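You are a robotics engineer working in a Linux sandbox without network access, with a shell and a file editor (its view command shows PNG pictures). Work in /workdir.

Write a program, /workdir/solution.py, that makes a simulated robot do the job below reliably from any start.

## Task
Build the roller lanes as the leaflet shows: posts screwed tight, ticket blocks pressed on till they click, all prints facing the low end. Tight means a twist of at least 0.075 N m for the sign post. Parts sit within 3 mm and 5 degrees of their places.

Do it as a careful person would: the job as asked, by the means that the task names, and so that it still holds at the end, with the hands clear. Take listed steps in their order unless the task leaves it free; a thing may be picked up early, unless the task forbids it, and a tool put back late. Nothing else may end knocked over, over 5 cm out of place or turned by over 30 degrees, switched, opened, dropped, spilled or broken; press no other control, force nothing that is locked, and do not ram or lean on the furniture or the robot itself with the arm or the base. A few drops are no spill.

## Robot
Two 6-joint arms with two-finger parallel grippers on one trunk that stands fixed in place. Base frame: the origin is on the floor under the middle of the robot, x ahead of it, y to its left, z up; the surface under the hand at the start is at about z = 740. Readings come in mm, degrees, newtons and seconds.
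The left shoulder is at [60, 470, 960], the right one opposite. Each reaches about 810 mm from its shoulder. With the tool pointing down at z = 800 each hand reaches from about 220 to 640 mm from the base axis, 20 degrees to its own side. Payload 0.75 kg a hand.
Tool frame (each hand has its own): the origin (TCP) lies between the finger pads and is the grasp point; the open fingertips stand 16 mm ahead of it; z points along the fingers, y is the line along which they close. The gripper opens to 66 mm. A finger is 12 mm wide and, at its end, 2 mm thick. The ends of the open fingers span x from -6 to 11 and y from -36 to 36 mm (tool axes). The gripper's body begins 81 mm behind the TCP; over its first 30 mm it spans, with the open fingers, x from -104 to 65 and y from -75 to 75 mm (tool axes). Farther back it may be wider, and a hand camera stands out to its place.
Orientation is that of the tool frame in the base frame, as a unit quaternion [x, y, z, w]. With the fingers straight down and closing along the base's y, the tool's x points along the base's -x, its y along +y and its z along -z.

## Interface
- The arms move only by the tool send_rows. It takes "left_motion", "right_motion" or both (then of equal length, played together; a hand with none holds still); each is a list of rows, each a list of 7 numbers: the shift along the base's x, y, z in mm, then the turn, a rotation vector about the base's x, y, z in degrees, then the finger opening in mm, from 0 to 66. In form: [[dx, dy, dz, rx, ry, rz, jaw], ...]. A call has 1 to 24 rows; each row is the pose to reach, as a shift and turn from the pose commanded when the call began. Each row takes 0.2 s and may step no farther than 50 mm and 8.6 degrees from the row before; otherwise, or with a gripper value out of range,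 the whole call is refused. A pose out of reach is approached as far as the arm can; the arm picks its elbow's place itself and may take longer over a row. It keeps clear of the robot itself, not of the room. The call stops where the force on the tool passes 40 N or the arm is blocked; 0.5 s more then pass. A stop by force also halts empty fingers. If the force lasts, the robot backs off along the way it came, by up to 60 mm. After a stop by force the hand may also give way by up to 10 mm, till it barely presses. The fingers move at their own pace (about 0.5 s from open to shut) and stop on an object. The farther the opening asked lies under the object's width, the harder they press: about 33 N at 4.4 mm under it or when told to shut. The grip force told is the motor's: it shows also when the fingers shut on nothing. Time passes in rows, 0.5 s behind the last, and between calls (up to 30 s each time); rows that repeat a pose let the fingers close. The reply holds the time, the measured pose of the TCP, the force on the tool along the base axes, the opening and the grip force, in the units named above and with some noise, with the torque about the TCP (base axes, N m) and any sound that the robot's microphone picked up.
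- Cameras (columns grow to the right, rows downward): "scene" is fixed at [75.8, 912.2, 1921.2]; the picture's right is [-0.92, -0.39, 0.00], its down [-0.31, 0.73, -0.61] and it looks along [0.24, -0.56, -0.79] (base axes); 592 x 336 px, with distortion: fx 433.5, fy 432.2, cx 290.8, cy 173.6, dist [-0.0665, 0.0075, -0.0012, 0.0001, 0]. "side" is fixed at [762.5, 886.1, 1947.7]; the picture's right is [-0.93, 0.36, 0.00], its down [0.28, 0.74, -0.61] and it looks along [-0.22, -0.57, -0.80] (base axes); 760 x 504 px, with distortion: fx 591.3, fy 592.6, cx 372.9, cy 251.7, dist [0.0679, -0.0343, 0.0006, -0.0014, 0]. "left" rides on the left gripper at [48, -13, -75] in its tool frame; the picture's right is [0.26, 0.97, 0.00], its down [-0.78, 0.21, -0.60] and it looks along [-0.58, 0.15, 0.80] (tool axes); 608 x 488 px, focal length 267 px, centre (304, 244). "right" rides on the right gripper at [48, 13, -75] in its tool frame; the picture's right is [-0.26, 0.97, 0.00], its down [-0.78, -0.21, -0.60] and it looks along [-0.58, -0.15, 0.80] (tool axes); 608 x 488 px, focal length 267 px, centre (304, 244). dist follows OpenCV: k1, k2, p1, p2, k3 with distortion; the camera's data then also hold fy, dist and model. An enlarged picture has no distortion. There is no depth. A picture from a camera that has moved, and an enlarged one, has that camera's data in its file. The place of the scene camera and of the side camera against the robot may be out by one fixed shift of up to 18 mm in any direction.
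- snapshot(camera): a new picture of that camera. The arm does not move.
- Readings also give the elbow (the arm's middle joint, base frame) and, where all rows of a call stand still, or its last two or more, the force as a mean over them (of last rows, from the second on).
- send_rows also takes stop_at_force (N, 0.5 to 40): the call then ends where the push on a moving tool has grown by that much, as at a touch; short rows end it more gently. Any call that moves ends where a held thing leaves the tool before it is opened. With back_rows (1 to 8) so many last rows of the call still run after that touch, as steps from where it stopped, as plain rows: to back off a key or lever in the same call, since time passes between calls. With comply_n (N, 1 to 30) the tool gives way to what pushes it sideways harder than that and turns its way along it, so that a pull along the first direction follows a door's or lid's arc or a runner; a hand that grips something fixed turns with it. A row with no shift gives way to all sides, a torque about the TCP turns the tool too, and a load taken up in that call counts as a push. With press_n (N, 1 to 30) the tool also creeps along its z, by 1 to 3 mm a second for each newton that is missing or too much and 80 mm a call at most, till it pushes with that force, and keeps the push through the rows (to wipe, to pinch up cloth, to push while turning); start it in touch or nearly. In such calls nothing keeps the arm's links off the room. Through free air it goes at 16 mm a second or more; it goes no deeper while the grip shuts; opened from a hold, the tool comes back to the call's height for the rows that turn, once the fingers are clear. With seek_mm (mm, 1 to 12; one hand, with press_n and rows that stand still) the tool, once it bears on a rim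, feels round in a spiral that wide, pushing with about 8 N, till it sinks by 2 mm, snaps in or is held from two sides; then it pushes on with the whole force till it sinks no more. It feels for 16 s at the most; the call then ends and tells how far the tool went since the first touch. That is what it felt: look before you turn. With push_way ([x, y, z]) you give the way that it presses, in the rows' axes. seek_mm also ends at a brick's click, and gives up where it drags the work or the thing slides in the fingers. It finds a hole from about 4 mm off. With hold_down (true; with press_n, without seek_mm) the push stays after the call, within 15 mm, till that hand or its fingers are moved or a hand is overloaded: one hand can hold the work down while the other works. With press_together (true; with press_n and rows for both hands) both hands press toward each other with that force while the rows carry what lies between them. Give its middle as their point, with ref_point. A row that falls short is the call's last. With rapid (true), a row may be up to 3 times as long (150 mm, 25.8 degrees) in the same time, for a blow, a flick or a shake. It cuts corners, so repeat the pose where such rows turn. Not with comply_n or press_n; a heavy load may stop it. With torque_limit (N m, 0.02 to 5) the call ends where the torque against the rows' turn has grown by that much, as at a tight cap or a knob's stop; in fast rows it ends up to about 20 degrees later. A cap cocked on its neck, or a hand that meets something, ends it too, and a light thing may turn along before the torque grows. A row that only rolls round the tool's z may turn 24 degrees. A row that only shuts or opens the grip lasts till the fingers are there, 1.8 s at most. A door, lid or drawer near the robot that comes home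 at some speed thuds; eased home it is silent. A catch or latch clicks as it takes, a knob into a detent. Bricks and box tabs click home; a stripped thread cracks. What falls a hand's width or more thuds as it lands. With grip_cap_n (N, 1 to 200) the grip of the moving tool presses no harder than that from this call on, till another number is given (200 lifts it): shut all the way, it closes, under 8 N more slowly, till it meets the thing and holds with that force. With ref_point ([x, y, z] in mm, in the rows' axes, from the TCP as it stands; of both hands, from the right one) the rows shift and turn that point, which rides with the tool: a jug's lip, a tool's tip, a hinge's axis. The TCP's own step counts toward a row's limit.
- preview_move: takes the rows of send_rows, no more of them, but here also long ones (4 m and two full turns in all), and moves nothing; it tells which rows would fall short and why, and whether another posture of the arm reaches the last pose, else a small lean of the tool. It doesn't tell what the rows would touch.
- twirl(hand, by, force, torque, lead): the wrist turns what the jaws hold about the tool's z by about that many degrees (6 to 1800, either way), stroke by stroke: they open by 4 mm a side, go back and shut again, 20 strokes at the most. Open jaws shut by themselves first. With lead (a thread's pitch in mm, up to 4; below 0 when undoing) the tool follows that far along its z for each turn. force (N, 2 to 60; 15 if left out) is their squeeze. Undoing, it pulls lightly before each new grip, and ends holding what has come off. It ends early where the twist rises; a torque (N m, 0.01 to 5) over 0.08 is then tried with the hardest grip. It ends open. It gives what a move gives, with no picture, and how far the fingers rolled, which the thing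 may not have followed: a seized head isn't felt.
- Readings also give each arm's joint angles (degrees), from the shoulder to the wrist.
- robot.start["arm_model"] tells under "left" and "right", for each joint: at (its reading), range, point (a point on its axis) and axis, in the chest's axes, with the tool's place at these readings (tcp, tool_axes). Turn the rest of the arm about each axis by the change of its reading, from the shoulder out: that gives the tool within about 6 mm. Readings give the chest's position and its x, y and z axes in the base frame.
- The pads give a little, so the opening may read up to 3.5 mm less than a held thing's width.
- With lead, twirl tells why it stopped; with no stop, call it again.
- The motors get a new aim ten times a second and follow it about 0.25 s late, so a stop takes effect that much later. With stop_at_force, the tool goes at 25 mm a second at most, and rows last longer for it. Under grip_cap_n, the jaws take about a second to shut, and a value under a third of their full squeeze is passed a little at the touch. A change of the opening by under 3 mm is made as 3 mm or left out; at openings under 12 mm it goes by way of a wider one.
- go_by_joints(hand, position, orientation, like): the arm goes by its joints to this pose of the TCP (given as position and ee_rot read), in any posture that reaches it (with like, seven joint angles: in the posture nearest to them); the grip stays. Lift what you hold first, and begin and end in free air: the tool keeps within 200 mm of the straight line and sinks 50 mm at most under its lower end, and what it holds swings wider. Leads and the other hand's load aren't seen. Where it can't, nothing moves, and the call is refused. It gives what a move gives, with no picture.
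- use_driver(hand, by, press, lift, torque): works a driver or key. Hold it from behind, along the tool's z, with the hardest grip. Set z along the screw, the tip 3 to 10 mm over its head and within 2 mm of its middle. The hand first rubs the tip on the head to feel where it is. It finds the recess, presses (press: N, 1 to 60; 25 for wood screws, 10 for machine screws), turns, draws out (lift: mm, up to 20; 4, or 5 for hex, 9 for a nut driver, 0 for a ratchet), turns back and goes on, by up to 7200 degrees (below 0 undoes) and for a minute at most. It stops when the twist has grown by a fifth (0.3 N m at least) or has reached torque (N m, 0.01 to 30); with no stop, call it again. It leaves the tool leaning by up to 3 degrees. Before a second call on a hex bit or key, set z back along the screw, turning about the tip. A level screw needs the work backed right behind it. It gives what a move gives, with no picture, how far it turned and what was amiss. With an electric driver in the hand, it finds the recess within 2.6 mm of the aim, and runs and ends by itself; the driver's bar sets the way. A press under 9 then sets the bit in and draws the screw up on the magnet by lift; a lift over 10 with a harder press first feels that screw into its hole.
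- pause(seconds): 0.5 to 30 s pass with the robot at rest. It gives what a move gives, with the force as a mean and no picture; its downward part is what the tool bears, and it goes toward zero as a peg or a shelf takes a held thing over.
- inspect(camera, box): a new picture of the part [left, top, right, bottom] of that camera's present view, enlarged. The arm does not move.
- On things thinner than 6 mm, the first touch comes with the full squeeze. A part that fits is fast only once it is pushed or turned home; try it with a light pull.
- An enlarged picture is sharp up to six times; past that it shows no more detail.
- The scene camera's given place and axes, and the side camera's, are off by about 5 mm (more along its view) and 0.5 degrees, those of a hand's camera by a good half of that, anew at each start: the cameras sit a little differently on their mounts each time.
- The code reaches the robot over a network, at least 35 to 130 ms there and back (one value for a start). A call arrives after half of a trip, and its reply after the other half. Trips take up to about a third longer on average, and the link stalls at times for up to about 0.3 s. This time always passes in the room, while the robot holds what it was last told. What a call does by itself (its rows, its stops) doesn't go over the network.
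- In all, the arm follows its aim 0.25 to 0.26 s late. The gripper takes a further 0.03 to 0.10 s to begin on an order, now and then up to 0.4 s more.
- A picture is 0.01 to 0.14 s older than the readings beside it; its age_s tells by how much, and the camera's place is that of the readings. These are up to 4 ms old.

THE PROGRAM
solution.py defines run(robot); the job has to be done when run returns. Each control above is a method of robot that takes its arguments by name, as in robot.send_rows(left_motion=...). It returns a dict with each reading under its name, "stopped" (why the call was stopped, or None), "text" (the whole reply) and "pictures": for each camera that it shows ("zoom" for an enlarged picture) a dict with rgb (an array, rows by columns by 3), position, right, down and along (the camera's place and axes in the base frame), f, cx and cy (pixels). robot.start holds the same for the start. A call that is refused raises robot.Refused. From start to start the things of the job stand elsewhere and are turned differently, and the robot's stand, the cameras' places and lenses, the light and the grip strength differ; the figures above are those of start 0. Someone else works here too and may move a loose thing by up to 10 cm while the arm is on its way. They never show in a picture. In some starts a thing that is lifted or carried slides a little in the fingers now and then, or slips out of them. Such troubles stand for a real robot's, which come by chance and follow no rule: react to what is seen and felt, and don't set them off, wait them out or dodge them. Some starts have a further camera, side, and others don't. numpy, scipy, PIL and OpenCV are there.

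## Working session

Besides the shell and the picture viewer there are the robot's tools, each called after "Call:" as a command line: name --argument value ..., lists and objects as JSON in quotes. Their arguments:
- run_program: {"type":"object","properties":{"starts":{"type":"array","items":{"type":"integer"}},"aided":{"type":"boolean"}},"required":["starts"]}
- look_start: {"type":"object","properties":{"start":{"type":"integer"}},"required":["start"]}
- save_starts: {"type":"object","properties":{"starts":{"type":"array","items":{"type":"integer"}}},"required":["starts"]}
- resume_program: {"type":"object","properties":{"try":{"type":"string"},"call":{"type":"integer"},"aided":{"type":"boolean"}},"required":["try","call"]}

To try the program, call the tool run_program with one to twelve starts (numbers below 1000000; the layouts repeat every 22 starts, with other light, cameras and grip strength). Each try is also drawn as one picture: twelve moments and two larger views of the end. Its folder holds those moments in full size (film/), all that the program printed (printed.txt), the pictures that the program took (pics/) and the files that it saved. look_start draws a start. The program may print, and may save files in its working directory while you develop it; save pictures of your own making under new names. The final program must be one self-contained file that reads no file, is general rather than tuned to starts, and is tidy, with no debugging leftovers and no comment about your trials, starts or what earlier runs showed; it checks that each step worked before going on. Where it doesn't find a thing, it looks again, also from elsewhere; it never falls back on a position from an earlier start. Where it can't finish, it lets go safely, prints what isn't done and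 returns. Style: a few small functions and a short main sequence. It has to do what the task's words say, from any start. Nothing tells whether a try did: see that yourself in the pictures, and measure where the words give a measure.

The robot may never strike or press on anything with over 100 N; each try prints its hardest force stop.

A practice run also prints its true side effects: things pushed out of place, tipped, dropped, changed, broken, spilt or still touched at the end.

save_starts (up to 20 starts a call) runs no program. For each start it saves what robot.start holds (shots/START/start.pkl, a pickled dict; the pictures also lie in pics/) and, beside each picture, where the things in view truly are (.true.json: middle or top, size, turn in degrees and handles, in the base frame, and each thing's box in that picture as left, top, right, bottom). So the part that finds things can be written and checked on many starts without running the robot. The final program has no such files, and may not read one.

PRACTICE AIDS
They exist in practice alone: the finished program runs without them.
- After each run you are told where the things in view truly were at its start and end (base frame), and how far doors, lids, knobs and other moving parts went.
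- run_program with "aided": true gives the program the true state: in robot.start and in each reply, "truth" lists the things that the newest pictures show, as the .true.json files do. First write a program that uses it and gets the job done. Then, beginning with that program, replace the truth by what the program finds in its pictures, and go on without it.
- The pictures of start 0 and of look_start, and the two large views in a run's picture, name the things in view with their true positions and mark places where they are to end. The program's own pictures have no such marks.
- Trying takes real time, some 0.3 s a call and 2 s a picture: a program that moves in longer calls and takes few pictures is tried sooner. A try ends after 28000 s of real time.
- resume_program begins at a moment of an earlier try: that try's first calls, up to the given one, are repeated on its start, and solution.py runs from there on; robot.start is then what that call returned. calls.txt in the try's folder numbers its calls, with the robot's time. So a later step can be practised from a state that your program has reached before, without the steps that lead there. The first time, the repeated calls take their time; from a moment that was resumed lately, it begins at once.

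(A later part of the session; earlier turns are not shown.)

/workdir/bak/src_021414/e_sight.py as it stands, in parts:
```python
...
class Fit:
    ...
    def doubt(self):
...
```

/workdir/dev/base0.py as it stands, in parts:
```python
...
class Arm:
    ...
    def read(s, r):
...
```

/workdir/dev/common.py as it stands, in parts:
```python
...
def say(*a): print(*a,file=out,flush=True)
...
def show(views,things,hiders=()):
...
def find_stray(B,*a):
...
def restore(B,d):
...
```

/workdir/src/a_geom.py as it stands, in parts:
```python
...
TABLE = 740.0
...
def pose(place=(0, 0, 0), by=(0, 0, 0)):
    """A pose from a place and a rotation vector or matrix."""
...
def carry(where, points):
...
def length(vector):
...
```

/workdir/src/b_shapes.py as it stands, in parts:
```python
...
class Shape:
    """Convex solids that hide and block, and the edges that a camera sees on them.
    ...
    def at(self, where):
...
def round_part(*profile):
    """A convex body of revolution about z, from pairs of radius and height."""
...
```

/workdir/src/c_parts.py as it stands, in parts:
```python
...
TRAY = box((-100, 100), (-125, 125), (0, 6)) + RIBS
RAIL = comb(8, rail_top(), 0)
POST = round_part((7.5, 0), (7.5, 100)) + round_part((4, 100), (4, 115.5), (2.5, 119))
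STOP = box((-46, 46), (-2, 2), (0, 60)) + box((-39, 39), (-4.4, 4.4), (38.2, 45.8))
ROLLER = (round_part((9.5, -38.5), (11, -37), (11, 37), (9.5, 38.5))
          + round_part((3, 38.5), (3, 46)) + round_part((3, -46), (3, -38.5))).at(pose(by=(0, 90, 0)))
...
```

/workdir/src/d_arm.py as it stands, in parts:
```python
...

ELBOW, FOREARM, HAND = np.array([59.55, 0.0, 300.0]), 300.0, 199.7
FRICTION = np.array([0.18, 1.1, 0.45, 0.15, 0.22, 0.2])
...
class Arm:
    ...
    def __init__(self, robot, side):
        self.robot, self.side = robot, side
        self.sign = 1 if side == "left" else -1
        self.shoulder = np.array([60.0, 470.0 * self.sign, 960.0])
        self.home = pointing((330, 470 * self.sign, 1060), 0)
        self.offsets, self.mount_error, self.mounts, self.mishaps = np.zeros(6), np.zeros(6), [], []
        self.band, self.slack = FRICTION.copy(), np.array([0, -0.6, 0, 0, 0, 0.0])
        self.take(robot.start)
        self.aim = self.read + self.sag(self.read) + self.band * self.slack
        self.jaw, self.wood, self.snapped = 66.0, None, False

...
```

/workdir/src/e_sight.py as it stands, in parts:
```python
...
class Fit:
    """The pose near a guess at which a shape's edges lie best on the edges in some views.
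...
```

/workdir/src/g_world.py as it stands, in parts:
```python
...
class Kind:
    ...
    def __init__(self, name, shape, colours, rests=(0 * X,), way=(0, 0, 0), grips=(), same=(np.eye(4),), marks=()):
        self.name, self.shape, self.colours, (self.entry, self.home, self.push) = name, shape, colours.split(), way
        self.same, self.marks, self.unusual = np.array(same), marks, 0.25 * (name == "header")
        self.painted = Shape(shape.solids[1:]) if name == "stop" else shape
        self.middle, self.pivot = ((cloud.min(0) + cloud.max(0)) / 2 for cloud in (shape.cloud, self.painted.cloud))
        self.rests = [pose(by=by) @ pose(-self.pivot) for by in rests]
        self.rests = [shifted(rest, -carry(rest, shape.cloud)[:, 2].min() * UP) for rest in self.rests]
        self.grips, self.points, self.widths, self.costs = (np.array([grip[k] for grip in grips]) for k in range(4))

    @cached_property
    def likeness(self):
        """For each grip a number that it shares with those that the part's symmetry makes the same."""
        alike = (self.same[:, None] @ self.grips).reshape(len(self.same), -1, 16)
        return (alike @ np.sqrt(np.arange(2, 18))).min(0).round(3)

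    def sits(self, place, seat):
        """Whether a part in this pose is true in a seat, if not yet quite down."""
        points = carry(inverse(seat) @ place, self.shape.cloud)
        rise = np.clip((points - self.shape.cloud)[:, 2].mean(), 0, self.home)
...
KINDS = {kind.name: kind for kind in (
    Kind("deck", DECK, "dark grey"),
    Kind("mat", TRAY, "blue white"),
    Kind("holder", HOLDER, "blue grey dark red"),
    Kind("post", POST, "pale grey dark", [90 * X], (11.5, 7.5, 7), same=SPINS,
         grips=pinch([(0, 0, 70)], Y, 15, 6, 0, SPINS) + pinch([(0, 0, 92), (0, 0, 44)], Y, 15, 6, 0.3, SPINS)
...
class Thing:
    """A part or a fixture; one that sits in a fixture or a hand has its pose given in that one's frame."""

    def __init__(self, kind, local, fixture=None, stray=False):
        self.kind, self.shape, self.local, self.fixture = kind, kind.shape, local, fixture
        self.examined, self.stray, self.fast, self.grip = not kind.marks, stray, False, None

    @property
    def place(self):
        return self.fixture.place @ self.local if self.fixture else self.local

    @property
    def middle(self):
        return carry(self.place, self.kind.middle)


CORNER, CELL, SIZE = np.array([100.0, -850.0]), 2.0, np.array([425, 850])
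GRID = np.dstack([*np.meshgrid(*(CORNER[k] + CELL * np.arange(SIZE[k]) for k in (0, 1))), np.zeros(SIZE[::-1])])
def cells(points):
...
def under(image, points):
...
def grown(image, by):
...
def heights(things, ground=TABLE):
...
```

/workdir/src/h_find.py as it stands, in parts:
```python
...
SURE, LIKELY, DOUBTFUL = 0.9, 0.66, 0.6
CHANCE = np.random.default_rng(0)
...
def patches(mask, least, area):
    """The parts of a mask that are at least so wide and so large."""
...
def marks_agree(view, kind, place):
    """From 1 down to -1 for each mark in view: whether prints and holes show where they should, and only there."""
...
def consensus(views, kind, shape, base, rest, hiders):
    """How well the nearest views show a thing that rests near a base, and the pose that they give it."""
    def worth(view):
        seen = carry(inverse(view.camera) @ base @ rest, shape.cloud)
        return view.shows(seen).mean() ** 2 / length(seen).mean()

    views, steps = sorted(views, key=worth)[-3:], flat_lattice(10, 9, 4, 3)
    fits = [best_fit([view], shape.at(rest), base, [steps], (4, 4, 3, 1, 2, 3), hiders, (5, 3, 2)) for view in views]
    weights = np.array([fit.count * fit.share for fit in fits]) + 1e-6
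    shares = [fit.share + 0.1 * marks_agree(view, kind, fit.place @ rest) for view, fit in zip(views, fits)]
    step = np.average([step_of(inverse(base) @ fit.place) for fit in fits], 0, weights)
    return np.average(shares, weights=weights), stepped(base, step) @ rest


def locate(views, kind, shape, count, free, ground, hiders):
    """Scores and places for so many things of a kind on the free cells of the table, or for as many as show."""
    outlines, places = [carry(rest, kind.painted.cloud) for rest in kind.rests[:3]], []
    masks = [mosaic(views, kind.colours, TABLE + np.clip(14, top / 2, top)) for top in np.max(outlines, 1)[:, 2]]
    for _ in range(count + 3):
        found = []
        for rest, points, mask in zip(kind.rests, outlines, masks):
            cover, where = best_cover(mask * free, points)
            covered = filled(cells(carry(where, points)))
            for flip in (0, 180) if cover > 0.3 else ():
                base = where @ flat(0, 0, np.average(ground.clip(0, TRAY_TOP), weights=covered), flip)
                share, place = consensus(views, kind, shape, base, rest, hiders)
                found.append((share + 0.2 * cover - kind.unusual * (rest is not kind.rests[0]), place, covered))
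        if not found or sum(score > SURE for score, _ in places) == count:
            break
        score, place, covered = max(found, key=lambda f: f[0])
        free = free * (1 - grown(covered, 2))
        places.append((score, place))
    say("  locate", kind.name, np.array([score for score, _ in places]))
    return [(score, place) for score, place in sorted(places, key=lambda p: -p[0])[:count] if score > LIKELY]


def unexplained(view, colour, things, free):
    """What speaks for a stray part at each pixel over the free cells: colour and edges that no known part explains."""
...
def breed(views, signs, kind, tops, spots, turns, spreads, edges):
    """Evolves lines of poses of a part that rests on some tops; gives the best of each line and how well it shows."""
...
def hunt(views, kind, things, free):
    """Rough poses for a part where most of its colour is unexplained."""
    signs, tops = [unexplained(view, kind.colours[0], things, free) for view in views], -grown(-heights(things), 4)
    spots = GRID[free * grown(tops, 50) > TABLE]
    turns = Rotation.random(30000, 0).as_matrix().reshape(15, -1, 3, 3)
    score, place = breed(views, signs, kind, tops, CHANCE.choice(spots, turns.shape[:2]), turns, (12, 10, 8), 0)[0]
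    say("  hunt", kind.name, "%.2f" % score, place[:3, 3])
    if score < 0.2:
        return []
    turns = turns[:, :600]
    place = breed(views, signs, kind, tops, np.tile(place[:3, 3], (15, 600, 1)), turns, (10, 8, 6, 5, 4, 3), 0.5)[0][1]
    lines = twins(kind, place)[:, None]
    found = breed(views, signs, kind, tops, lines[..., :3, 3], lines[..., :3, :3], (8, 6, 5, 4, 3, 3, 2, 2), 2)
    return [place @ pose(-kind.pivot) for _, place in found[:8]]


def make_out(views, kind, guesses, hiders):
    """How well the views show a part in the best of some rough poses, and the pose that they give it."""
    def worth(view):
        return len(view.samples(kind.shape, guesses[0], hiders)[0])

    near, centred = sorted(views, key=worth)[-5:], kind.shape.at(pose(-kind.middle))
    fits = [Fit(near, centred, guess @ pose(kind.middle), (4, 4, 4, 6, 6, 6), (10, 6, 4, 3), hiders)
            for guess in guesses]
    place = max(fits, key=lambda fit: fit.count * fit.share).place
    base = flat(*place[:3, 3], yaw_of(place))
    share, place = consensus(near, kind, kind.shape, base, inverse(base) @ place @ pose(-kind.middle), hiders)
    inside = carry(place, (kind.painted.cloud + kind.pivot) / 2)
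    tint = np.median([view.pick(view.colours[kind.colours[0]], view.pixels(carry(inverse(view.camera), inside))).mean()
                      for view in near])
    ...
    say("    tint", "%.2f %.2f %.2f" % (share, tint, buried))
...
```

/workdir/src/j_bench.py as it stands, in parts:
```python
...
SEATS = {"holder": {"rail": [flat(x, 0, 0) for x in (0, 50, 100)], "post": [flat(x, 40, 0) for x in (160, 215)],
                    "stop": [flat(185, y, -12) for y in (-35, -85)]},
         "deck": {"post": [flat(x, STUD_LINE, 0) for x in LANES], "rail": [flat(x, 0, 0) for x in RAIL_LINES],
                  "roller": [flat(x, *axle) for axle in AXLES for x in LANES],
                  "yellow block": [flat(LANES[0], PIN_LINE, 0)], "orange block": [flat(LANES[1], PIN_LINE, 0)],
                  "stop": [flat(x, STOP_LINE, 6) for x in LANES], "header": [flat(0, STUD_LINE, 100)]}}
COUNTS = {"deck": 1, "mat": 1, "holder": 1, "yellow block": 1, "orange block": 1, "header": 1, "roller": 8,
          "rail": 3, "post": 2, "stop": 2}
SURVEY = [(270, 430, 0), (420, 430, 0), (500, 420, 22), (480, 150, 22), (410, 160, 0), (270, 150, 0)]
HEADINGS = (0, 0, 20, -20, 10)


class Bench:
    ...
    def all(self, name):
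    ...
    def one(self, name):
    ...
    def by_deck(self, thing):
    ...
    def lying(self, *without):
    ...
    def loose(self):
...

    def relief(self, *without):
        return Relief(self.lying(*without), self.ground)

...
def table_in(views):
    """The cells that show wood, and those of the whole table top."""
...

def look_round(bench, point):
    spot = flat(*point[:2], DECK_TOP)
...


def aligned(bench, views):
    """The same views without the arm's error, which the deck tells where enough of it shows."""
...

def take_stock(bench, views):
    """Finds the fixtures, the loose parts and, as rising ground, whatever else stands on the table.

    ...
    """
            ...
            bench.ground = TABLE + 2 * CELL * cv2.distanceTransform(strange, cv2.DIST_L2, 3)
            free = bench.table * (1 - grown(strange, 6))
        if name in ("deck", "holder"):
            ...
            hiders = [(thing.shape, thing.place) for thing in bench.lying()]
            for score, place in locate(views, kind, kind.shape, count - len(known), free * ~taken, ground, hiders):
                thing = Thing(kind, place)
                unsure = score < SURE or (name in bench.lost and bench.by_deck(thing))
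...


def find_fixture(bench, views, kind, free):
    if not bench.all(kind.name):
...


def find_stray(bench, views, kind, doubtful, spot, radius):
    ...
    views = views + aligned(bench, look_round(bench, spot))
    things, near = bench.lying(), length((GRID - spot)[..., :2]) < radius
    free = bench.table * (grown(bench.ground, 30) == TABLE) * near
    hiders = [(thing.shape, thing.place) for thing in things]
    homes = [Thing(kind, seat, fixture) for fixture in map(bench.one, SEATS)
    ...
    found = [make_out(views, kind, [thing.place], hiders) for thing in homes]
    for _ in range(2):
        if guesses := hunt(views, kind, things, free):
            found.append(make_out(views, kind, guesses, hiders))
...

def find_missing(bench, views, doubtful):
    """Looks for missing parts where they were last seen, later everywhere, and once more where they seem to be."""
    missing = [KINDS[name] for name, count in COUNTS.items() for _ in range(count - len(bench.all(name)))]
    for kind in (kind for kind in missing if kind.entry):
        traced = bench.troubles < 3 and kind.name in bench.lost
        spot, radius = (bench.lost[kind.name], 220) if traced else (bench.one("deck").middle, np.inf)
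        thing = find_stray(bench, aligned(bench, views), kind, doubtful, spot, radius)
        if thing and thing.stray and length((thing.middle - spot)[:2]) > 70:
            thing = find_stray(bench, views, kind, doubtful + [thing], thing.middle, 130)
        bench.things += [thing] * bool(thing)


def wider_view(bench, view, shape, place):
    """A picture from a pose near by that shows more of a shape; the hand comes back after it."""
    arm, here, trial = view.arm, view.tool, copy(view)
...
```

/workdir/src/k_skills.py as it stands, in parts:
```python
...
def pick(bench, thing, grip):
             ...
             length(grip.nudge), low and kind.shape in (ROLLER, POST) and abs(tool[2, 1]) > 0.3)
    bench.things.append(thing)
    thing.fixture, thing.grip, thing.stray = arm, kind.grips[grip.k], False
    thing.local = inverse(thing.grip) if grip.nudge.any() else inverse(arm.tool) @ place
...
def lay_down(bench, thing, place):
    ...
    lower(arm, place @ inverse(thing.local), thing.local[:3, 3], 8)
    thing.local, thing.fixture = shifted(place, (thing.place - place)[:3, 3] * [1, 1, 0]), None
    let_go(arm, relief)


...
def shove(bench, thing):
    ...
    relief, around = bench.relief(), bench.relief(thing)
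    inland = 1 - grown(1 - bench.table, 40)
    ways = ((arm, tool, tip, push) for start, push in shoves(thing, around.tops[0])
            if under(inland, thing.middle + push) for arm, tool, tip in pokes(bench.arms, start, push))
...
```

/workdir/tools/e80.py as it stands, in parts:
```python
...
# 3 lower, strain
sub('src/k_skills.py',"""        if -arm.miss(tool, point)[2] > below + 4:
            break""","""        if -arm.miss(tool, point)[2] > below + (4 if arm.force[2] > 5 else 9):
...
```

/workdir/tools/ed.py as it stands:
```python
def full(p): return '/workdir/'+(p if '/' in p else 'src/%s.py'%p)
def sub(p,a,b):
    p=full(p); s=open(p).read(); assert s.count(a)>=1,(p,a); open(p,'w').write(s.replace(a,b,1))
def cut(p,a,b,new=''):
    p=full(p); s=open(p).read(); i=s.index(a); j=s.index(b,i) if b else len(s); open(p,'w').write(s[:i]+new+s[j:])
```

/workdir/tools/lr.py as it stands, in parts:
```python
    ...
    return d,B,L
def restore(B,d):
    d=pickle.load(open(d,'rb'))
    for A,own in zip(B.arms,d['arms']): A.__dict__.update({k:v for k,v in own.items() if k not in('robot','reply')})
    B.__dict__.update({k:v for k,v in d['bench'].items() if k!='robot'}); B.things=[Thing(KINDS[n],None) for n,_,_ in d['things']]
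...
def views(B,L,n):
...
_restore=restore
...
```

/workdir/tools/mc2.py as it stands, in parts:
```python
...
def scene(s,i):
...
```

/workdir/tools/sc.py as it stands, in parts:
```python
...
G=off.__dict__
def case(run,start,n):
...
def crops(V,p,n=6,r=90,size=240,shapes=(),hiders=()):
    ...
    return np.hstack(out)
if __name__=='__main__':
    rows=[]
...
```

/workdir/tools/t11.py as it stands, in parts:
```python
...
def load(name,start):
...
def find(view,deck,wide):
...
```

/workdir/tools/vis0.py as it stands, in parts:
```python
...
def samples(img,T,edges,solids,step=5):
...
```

View /workdir/tmp/m.jpg

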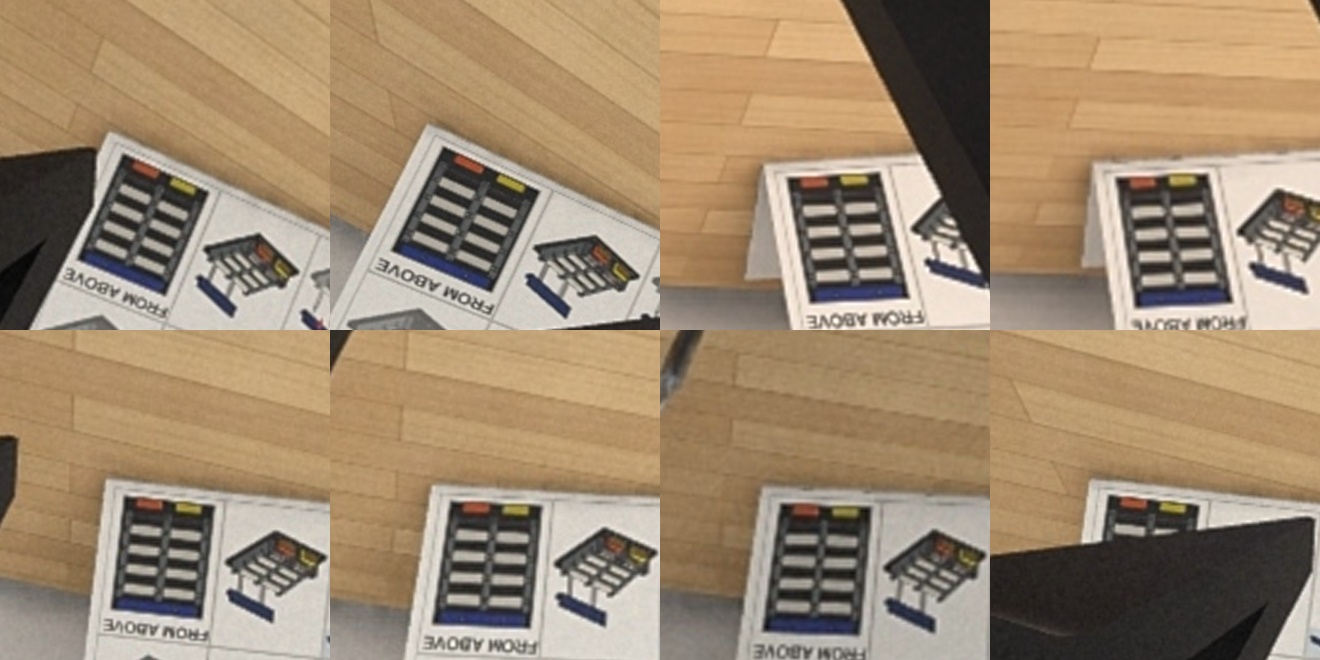

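```bash
cd /workdir/tools; cp -r ../src ../bak/src_r51; python3 - <<'E'
from ed import *
sub('c_parts',"POST = round_part((7.5, 0), (7.5, 100)) + round_part((4, 100), (4, 115.5), (2.5, 119))\n",
"""POST = round_part((7.5, 0), (7.5, 100)) + round_part((4, 100), (4, 115.5), (2.5, 119))
POST_GLEAM = round_part((6.1, 0), (6.1, 100)) + round_part((3.3, 100), (3.3, 115.5), (2, 119))
""")
sub('g_world','''        self.painted = Shape(shape.solids[1:]) if name == "stop" else shape
''','''        self.painted = Shape(shape.solids[1:]) if name == "stop" else shape
        self.from_afar = POST_GLEAM if name == "post" else shape
''')
sub('h_find','sorted(views, key=worth)[-5:], kind.shape.at(pose(-kind.middle))','sorted(views, key=worth)[-5:], kind.from_afar.at(pose(-kind.middle))')
sub('h_find','consensus(near, kind, kind.shape, base,','consensus(near, kind, kind.from_afar, base,')
sub('h_find','''    turns = Rotation.random(30000, 0)''','''    if not len(spots):
        return []
    turns = Rotation.random(30000, 0)''')
sub('j_bench','''            for score, place in locate(views, kind, kind.shape, count - len(known), free * ~taken, ground, hiders):
''','''            for score, place in locate(views, kind, kind.from_afar, count - len(known), free * ~taken, ground, hiders):
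''')
sub('j_bench',"free = bench.table * (1 - grown(strange, 6))","free = bench.table * IN_REACH * (1 - grown(strange, 6))")
sub('j_bench',"free = bench.table * (grown(bench.ground, 30) == TABLE) * near","free = bench.table * IN_REACH * (grown(bench.ground, 30) == TABLE) * near")
sub('j_bench',"HEADINGS = (0, 0, 20, -20, 10)\n","HEADINGS = (0, 0, 20, -20, 10)\nIN_REACH = length((abs(GRID) - SHOULDER)[..., :2]) < 840\n")
sub('d_arm',"ELBOW, FOREARM, HAND = np.array([59.55, 0.0, 300.0]), 300.0, 199.7","SHOULDER, ELBOW, FOREARM, HAND = np.array([60.0, 470.0, 960.0]), np.array([59.55, 0.0, 300.0]), 300.0, 199.7")
sub('d_arm',"self.shoulder = np.array([60.0, 470.0 * self.sign, 960.0])","self.shoulder = SHOULDER * (1, self.sign, 1)")
sub('k_skills','''(thing.place - place)[:3, 3] * [1, 1, 0]), None
''','''(thing.place - place)[:3, 3] * [1, 1, 0]), None
    bench.lost[thing.kind.name] = thing.middle
''')
E
python3 - <<'E'
import json,glob,numpy as np
far=[]
for f in glob.glob('/workdir/shots/*/pics/*scene.true.json'):
    J=json.load(open(f)); J=J if isinstance(J,list) else J.get('things',J)
    for t in J:
        c=np.array(t['centre']); far.append((round(np.hypot(c[0]-60,abs(c[1])-470)),t['name'],f.split('/')[3]))
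print(sorted(set(x for x in far if x[1] in('roller','header sign')),reverse=True)[:8], len(glob.glob('/workdir/shots/*')))
E
cat > t155.py <<'E'
"""replay of find_stray on saved cases"""
from sc import *
import resource
def replay(c,name,fresh=True):
    B,V=case(*c); G['look_round']=lambda b,s:V[12:]; kind=KINDS[name]
    d=take_stock(B,V[:12]) if fresh else []
    B.things=[t for t in B.things if not (t.kind is kind and t.stray)]
    traced=B.troubles<3 and name in B.lost; spot,r=(B.lost[name],220) if traced else (B.one('deck').middle,np.inf)
    return B,V,find_stray(B,aligned(B,V[:12]),kind,d,spot,r)
if __name__=='__main__':
    G['say']=lambda *a:print(*a,flush=True) if a[0].strip() in('hunt','stray') or a[:2]==('  locate',sys.argv[1]) or a[0].strip()=='tint' and float(a[1].split()[0])>.45 else None
    for a in sys.argv[2:]:
        print('##',a); B,V,t=replay(tuple(map(int,a.split(':'))),sys.argv[1]); print('rss',resource.getrusage(0).ru_maxrss//1000)
E
time python3 t155.py post 51:34:28 51:34:46 51:42:13 51:42:27 51:42:31
```

```text
[(748, 'header sign', '70'), (748, 'header sign', '48'), (748, 'header sign', '4'), (747, 'header sign', '21'), (736, 'header sign', '9'), (736, 'header sign', '75'), (736, 'header sign', '53'), (727, 'header sign', '66')] 62
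## 51:34:28
  locate post [0.64 0.77 0.69 0.81]
    tint 0.79 0.00 0.00
  hunt post 9.27 [561.01  73.86 770.97]
    tint 0.79 1.00 0.00
  hunt post 1.22 [569.77  71.29 799.89]
    tint 0.65 0.28 0.00
  stray post 0.79 [570.87  73.65 771.62] [-0.14 -0.05  0.12  0.49  0.79  0.64]
rss 744
## 51:34:46
  locate post [0.72 0.67 0.64 0.59]
    tint 0.53 0.00 0.00
    tint 0.67 0.35 0.00
  hunt post 1.86 [ 556.41 -203.27  807.2 ]
    tint 0.49 0.91 0.04
  hunt post 1.82 [ 557.37 -249.72  805.62]
    tint 0.67 0.90 0.21
  stray post 0.67 [761.11 755.51 751.46] [ 0.23 -0.12 -0.02  0.67  0.47  0.14]
rss 1059
## 51:42:13
  locate post [0.62 0.52 0.68 0.73]
    tint 0.62 0.91 0.00
  hunt post 8.75 [495.87 231.89 777.95]
    tint 0.93 1.00 0.00
  hunt post 4.23 [321.57 214.33 771.77]
  stray post 0.93 [502.81 228.88 771.41] [-0.12 -0.01  0.02  0.62  0.93 -0.  ]
rss 1064
## 51:42:27
  locate post [0.66 0.6  0.74 0.7 ]
    tint 0.62 0.50 0.00
  hunt post 1.24 [409.49 -97.35 805.48]
    tint 0.48 0.92 0.22
  hunt post 0.94 [ 426.75 -145.12  807.89]
    tint 0.55 0.90 0.19
  stray post 0.62 [690.55 736.85 751.94] [-0.03 -0.06  0.11  0.62 -0.08  0.08]
rss 1067
## 51:42:31
  locate post [0.63 0.64 0.83 0.56]
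    tint 0.71 0.84 0.00
  hunt post 0.99 [406.33 -97.07 805.29]
    tint 0.48 0.80 0.15
  hunt post 0.63 [410.2  -52.53 805.55]
    tint 0.52 0.06 0.00
  stray post 0.71 [692.6  733.15 748.66] [-0.04 -0.08  0.15  0.71  0.1   0.29]
rss 1070
real	4m59.233s
user	4m50.471s
sys	0m8.403s
```

```bash
cd /workdir/tools; cat > t156.py <<'E'
from sc import *
import resource
rss=lambda t:print(t,resource.getrusage(0).ru_maxrss//1000,flush=True)
rss('import')
B,V=case(51,42,27); rss('views'); kind=KINDS['post']; print(B.lost,B.troubles,[(t.middle,t.fixture) for t in B.all('post')])
V=aligned(B,V); rss('aligned')
things=B.lying(); free = B.table * IN_REACH * (grown(B.ground, 30) == TABLE) * (length((GRID - B.lost['post'])[..., :2]) < 220)
signs=[unexplained(v,'pale',things,free) for v in V]; rss('signs')
print(under(free,np.array([[503,227,0]])),under(B.ground,np.array([[503,227,0]])))
im=np.dstack([free*120,(B.ground-TABLE)*3,(heights(things)-TABLE)*3]).clip(0,255).astype(np.uint8).transpose(1,0,2)[::-1,::-1]
hunt(V,kind,things,free); rss('hunt')
d,B,L=load(51,34); restore(B,d+'/ck0453.pkl'); p=[e for e in L if e['kind']=='show' and e['n']==35][0]['places'][0][:3,3]; p[2]=748; print(p)
W=views(B,L,36)[:12]; W2=views(B,L,46)[:12]
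cv2.imwrite('../tmp/m.jpg',np.vstack([np.pad(im,((0,0),(0,350),(0,0))),crops(W,p,4,150,300),crops(W2,p,4,150,300)]))
E
python3 t156.py
```

```text
import 128
views 226
{'roller': array([676.99, 105.87, 752.93]), 'header': array([ 707.6 , -225.09,  766.2 ]), 'post': array([ 443.55, -208.88,  815.5 ])} 1 [(array([543.97, 127.01, 820.5 ]), <off.Thing object at 0x7fb3acbcc440>)]
aligned 258
signs 508
[0.] [740.]
hunt 791
[664.37 407.98 748.  ]
```

View /workdir/tmp/m.jpg

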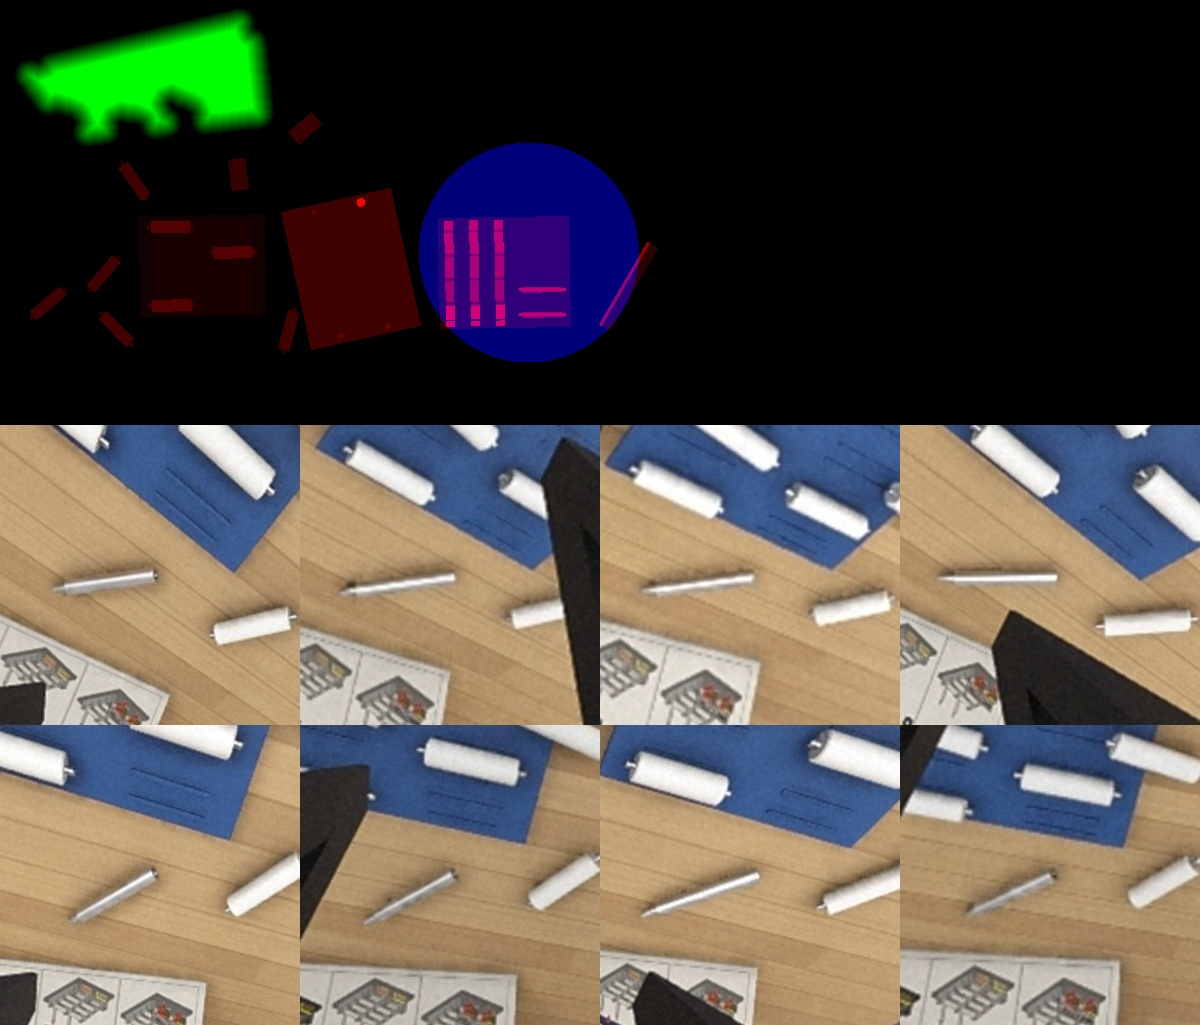

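```bash
cd /workdir/tools; grep -n "lost" ../src/*.py; cat > t157.py <<'E'
from sc import *
rows=[]
for c,p in [((51,34,46),(761,755,751)),((51,42,31),(692,733,749))]:
    B,V=case(*c); rows.append(crops(V,np.array(p,float),4,150,300))
    im=np.dstack([B.table*80+40*IN_REACH,(B.ground-TABLE)*3,(heights(B.lying())-TABLE)*3]).clip(0,255).astype(np.uint8); cv2.circle(im,tuple(map(int,cells(np.array(p)))),5,(255,255,255)); rows.append(np.pad(im.transpose(1,0,2)[::-1,::-1],((0,0),(0,350),(0,0))))
cv2.imwrite('../tmp/m.jpg',cv2.resize(np.vstack(rows),None,fx=.7,fy=.7))
E
python3 t157.py
```

```text
../src/j_bench.py:23:        self.things, self.lost, self.ground, self.table, self.troubles = [], {}, TABLE, None, 0
../src/j_bench.py:52:        self.lost[thing.kind.name] = thing.middle
../src/j_bench.py:192:                unsure = score < SURE or (name in bench.lost and bench.by_deck(thing))
../src/j_bench.py:237:        traced = bench.troubles < 3 and kind.name in bench.lost
../src/j_bench.py:238:        spot, radius = (bench.lost[kind.name], 220) if traced else (bench.one("deck").middle, np.inf)
../src/k_skills.py:199:    bench.lost[thing.kind.name] = thing.middle
../src/m_main.py:54:    """Looks at the unit from all sides; a loose part that isn't true in its seat counts as lost."""
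```

View /workdir/tmp/m.jpg

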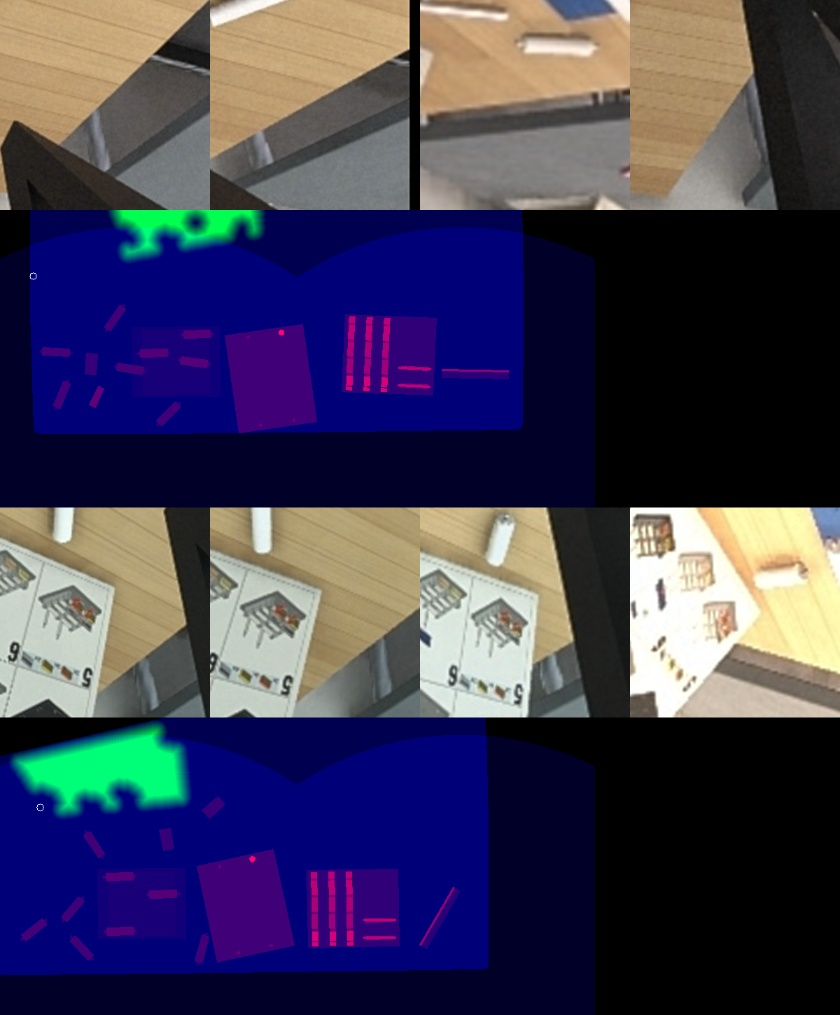

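```bash
cd /workdir/tools; python3 - <<'E'
from ed import *
sub('j_bench',"        self.things, self.lost, self.ground, self.table, self.troubles = [], {}, TABLE, None, 0\n",
"        self.things, self.traces = [], {name: [] for name in COUNTS}\n        self.ground, self.table, self.troubles = TABLE, None, 0\n")
sub('j_bench',"""        self.lost[thing.kind.name] = thing.middle
""","""        self.traces[thing.kind.name].append(thing.middle)

    def recall(self, thing):
        self.things.append(thing)
        self.traces[thing.kind.name].pop()
""")
sub('k_skills',"    bench.things.append(thing)\n    thing.fixture, thing.grip","    bench.recall(thing)\n    thing.fixture, thing.grip")
sub('k_skills',"    bench.lost[thing.kind.name] = thing.middle\n","    bench.traces[thing.kind.name].append(thing.middle)\n")
cut('j_bench','def take_stock','def find_fixture','''def find_furniture(bench, views):
    """Finds the table top, the fixtures, the mat and, as rising ground, whatever else stands there."""
    wood, bench.table = table_in(views)
    find_fixture(bench, views, KINDS["deck"], bench.table)
    hiders, mat = [(thing.shape, thing.place) for thing in bench.lying()], KINDS["mat"]
    free = bench.table * (heights(bench.lying()) == TABLE)
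    bench.things += [Thing(mat, place) for _, place in locate(views, mat, TRAY, 1, free, heights([]), hiders)]
    free = bench.table * (heights(bench.all("deck") + bench.all("mat")) == TABLE)
    find_fixture(bench, views, KINDS["holder"], free)
    strange = patches(bench.table * ~wood * (grown(bench.floors(), 10) == TABLE), 60, 20000)
    bench.ground = TABLE + 2 * CELL * cv2.distanceTransform(strange, cv2.DIST_L2, 3)


def take_stock(bench, views):
    """Finds all that lies in plain view, and gives the finds and the earlier places that are in doubt."""
    earlier, doubtful = bench.loose(), []
    bench.things = [thing for thing in bench.things if thing.fixture or thing.kind.name in SEATS]
    find_furniture(bench, views)
    for kind in dict.fromkeys(bench.missing()):
        taken = heights([thing for thing in bench.lying() if thing.kind.name != "mat"]) > TABLE
        free = ~taken * (bench.open_table(16, 70) if kind.name in SEATS["holder"] else bench.open_table(0, 6))
        hiders, count = [(thing.shape, thing.place) for thing in bench.lying()], bench.missing().count(kind)
        for score, place in locate(views, kind, kind.from_afar, count, free, bench.floors(), hiders):
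            thing = Thing(kind, place)
            unsure = score < SURE or (bench.traces[kind.name] and bench.by_deck(thing))
            (doubtful if unsure else bench.things).append(thing)
    return doubtful + [old for old in earlier
                       if all(length(old.middle - new.middle) > 25 for new in bench.all(old.kind.name))]


''')
sub('j_bench','''    def relief(self, *without):''','''    def missing(self):
        return [KINDS[name] for name, count in COUNTS.items() for _ in range(count - len(self.all(name)))]

    def floors(self):
        return heights([thing for thing in self.things if not thing.kind.entry])

    def open_table(self, edge, berth):
        """The cells in reach that keep so far from the table's edge, and from what is not part of the job."""
        return IN_REACH * (grown(1 - self.table, edge) == 0) * (grown(self.ground, berth) == TABLE)

    def relief(self, *without):''')
sub('j_bench','''COUNTS = {"deck": 1, "mat": 1, "holder": 1, "yellow block": 1, "orange block": 1, "header": 1, "roller": 8,
          "rail": 3, "post": 2, "stop": 2}''','''COUNTS = {"yellow block": 1, "orange block": 1, "header": 1, "roller": 8, "rail": 3, "post": 2, "stop": 2}''')
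sub('j_bench','''    things, near = bench.lying(), length((GRID - spot)[..., :2]) < radius
    free = bench.table * IN_REACH * (grown(bench.ground, 30) == TABLE) * near
''','''    things, free = bench.lying(), bench.open_table(0, 30) * (length((GRID - spot)[..., :2]) < radius)
''')
sub('j_bench','''    for _ in range(2):
        if guesses := hunt''','''    for _ in range(2 * free.any()):
        if guesses := hunt''')
cut('j_bench','def find_missing','def wider_view','''def find_missing(bench, views, doubtful):
    """Looks for missing parts where such were last seen, later everywhere, and once more where they seem to be."""
    for kind in bench.missing():
        areas = [(spot, 220) for spot in bench.traces[kind.name][:-3:-1]]
        for spot, radius in areas + [(bench.one("deck").middle, np.inf)] * (bench.troubles > 1 or not areas):
            thing = find_stray(bench, aligned(bench, views), kind, doubtful, spot, radius)
            if thing and thing.stray and length((thing.middle - spot)[:2]) > 70:
                thing = find_stray(bench, views, kind, doubtful + [thing], thing.middle, 130)
            if thing:
                bench.things.append(thing)
                break


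''')
cut('h_find','    spots = GRID[free * grown','    say("  hunt"','''    turns, spots = Rotation.random(30000, 0).as_matrix().reshape(15, -1, 3, 3), CHANCE.choice(GRID[free], (15, 2000))
    finds = [breed(views, signs, kind, tops, spots[k::3], turns[k::3], (12, 10, 8), 0)[0] for k in range(3)]
    score, place = max(finds, key=lambda find: find[0])
''')
sub('e_sight','''    @cached_property
    def tints''','''    @property
    def tints''')
sub('k_skills',"    inland = 1 - grown(1 - bench.table, 40)\n","    inland = bench.open_table(40, 0)\n")
s=open('lr.py').read(); s=s.replace("def restore(B,d):\n    _restore(B,d)","def restore(B,d):\n    _restore(B,d)\n    for k,v in B.__dict__.pop('lost',{}).items(): B.traces[k]=[v]"); open('lr.py','w').write(s)
sub('tools/t155.py',"traced=B.troubles<3 and name in B.lost; spot,r=(B.lost[name],220)","traced=B.troubles<3 and B.traces[name] and len(c)<4; spot,r=(B.traces[name][-1],220)")
sub('tools/t155.py',"case(*c)","case(*c[:3])")
E
(python3 t155.py post 51:34:46 51:34:28 > ../tmp/a.txt 2>&1 & python3 t155.py post 51:42:27:1 51:42:31:1 > ../tmp/b.txt 2>&1; wait); cat ../tmp/a.txt ../tmp/b.txt
```

```text
## 51:34:46
  locate post [0.81 0.96]
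    tint 0.53 0.00 0.00
  hunt post 1.94 [ 541.85 -202.69  807.09]
    tint 0.51 0.92 0.00
  hunt post 1.87 [ 544.75 -249.89  804.41]
    tint 0.63 0.33 0.03
  stray post 0.63 [ 558.95 -243.25  798.57] [ 0.23 -0.12 -0.02  0.51  0.63]
rss 578
## 51:34:28
  locate post [0.98]
  hunt post 9.06 [574.48  71.85 773.08]
    tint 0.79 1.00 0.00
  hunt post 0.72 [552.98  64.16 779.64]
    tint 0.54 0.23 0.00
  stray post 0.79 [571.93  73.96 771.15] [-0.14 -0.05  0.12  0.79  0.47]
rss 810
## 51:42:27:1
  locate post [0.66 0.51 0.6 ]
  hunt post 2.78 [505.59 226.97 774.51]
    tint 0.73 1.00 0.00
  hunt post 2.80 [273.67 272.47 758.37]
    tint 0.49 0.86 0.00
  stray post 0.73 [504.15 226.44 772.63] [-0.03 -0.06  0.11  0.73  0.49]
rss 580
## 51:42:31:1
  locate post [0.63 0.65 0.56]
  hunt post 3.91 [499.48 232.68 775.87]
    tint 0.72 1.00 0.00
  hunt post 3.78 [266.38 278.95 755.37]
  stray post 0.72 [506.2  224.41 773.04] [-0.04 -0.08  0.15  0.72  0.44]
rss 808
```

```bash
cd /workdir/tools; python3 - <<'E'
from ed import *
sub('h_find','''say("  locate", kind.name, np.array([score for score, _ in places]))''','''say("  locate", kind.name, *["%.2f@%d,%d" % (score, *carry(place, kind.middle)[:2]) for score, place in places])''')
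E
cat > t158.py <<'E'
from sc import *
G['say']=lambda *a:print(*a,flush=True) if a[:2]==('  locate','post') else None
rows=[]
for a in sys.argv[1:]:
    B,V=case(*map(int,a.split(':'))); d=take_stock(B,V[:12])
    for t in B.loose()+d:
        if t.kind.name=='post': rows.append(crops(V[:12],t.middle,4,110,260,[(POST,t.place)]))
cv2.imwrite('../tmp/m.jpg',np.vstack(rows))
E
python3 t158.py 51:34:28 51:34:46
```

```text
  locate post 0.98@652,-209
  locate post 0.81@701,370 0.96@649,-209
```

View /workdir/tmp/m.jpg

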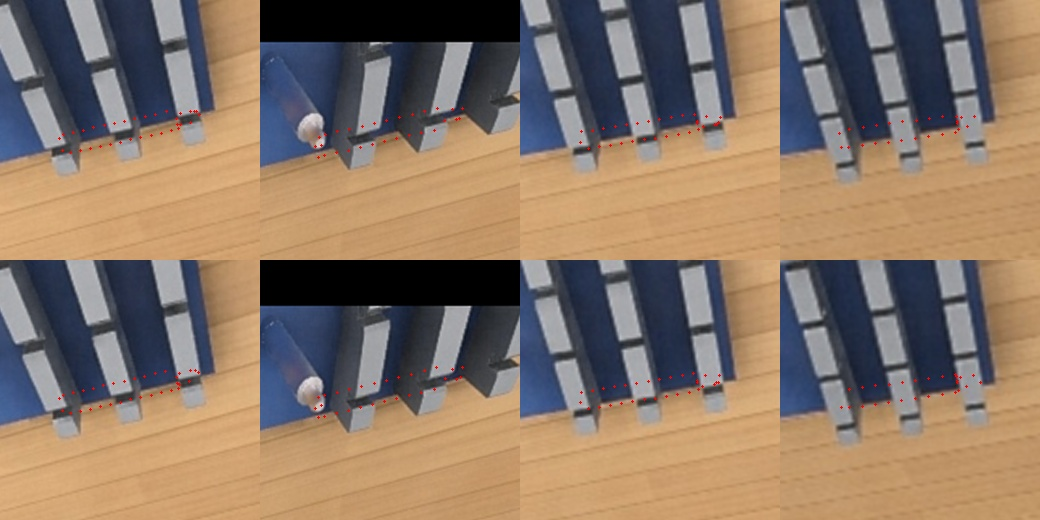

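```bash
cd /workdir/tools; python3 - <<'E'
from ed import *
sub('h_find','''    shares = [fit.share + 0.1 * marks_agree(view, kind, fit.place @ rest) for view, fit in zip(views, fits)]
''','''    shares = [min(fit.share, fit.count / 14) + 0.1 * marks_agree(view, kind, fit.place @ rest)
              for view, fit in zip(views, fits)]
''')
sub('h_find','''key=lambda p: -p[0])[:count] if score > LIKELY]''','''key=lambda p: -p[0]) if score > LIKELY]''')
sub('h_find','''    """Scores and places for so many things of a kind on the free cells of the table, or for as many as show."""''','''    """Scores and places, the best first, of things of a kind on the free cells, till so many of them are sure."""''')
sub('j_bench','''locate(views, mat, TRAY, 1, free, heights([]), hiders)]''','''locate(views, mat, TRAY, 1, free, heights([]), hiders)[:1]]''')
sub('j_bench','''        free = ~taken * (bench.open_table(16, 70) if kind.name in SEATS["holder"] else bench.open_table(0, 6))
''','''        grey = "grey" in kind.colours
        free = ~taken * (bench.open_table(16, 70) if grey else bench.open_table(0, 6))
''')
sub('j_bench','''unsure = score < SURE or (bench''','''unsure = grey or score < SURE or (bench''')
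E
(python3 t155.py post 51:34:46 51:34:28 > ../tmp/a.txt 2>&1 & (python3 t155.py roller 51:40:69; python3 t155.py stop 51:29:132) > ../tmp/b.txt 2>&1; wait); cat ../tmp/a.txt ../tmp/b.txt
```

```text
## 51:34:46
  locate post 0.81@701,370 0.57@649,-209
    tint 0.53 0.00 0.00
    tint 0.71 0.97 0.00
  hunt post 1.93 [ 541.85 -202.69  807.09]
    tint 0.55 0.92 0.26
  hunt post 1.80 [ 543.14 -249.08  805.33]
    tint 0.55 0.90 0.14
  stray post 0.71 [703.31 371.11 750.08] [ 0.23 -0.12 -0.02  0.71 -0.13  0.21]
rss 574
## 51:34:28
  locate post 0.69@652,-209
    tint 0.52 0.29 0.41
  hunt post 9.06 [574.48  71.85 773.08]
    tint 0.79 1.00 0.00
  hunt post 0.72 [552.98  64.16 779.64]
    tint 0.54 0.23 0.00
  stray post 0.79 [571.93  73.96 771.15] [-0.14 -0.05  0.12 -0.62  0.79  0.47]
rss 804
## 51:40:69
  locate roller 1.06@515,264 1.03@612,227 1.02@379,463 0.99@385,353 0.97@356,144 0.59@744,240
    tint 0.77 1.00 0.00
    tint 0.82 1.00 0.00
  hunt roller 7.30 [350.7  138.5  765.66]
    tint 0.83 1.00 0.00
  hunt roller 6.98 [337.04  40.71 798.88]
    tint 0.55 1.00 0.00
  stray roller 0.83 [355.56 142.67 750.9 ] [0.1  0.1  0.02 0.1  0.05 0.43 0.77 0.82 0.83 0.55]
rss 571
## 51:29:132
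  locate stop
  hunt stop 2.28 [310.22  -8.64 796.47]
    tint 0.53 0.43 0.00
  hunt stop -0.00 [539.25  21.48 902.61]
  stray stop 0.53 [314.34  -0.56 811.16] [0.06 0.12 0.29 0.53]
rss 571
```

```bash
cd /workdir/tools; cat > t159.py <<'E'
from sc import *
G['say']=lambda *a:print(*a,flush=True) if a[0].strip() in('hunt','tint') else None
rows=[]
for c,name,p in [((51,40,69),'roller',(339,44,803)),((51,29,132),'stop',(317,-17,790))]:
    B,V=case(*c); kind=KINDS[name]; V=aligned(B,V); things=B.lying(); hid=[(t.shape,t.place) for t in things]; p=np.array(p,float)
    g=hunt(V,kind,things,B.open_table(0,30)*(length((GRID-p)[...,:2])<75)); s,place=make_out(V,kind,g,hid)
    near=sorted(V,key=lambda v:len(v.samples(kind.shape,place,hid)[0]))[-5:]
    print(s,carry(place,kind.middle),[(v.arm.side[0],'%.2f'%(f:=Fit([v],kind.shape,place,(3,3,3,2,2,2),(5,3,2),hid)).share,f.count) for v in near])
    rows.append(crops(near,p,5,65,300,[(kind.shape,place)],hid))
cv2.imwrite('../tmp/m.jpg',np.vstack(rows))
E
python3 t159.py
```

```text
  hunt roller 7.09 [341.82  42.13 796.63]
    tint 0.54 1.00 0.00
0.5392979828989016 [340.31  39.59 795.51] [('l', '0.33', 13), ('l', '0.63', 24), ('l', '0.67', 29), ('r', '0.35', 16), ('l', '0.34', 19)]
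  hunt stop 2.55 [312.32  -9.9  803.05]
    tint 0.79 0.72 0.00
0.788268202854144 [316.08 -17.46 790.46] [('r', '0.68', 40), ('l', '0.60', 37), ('r', '0.77', 51), ('l', '0.84', 65), ('l', '0.70', 59)]
```

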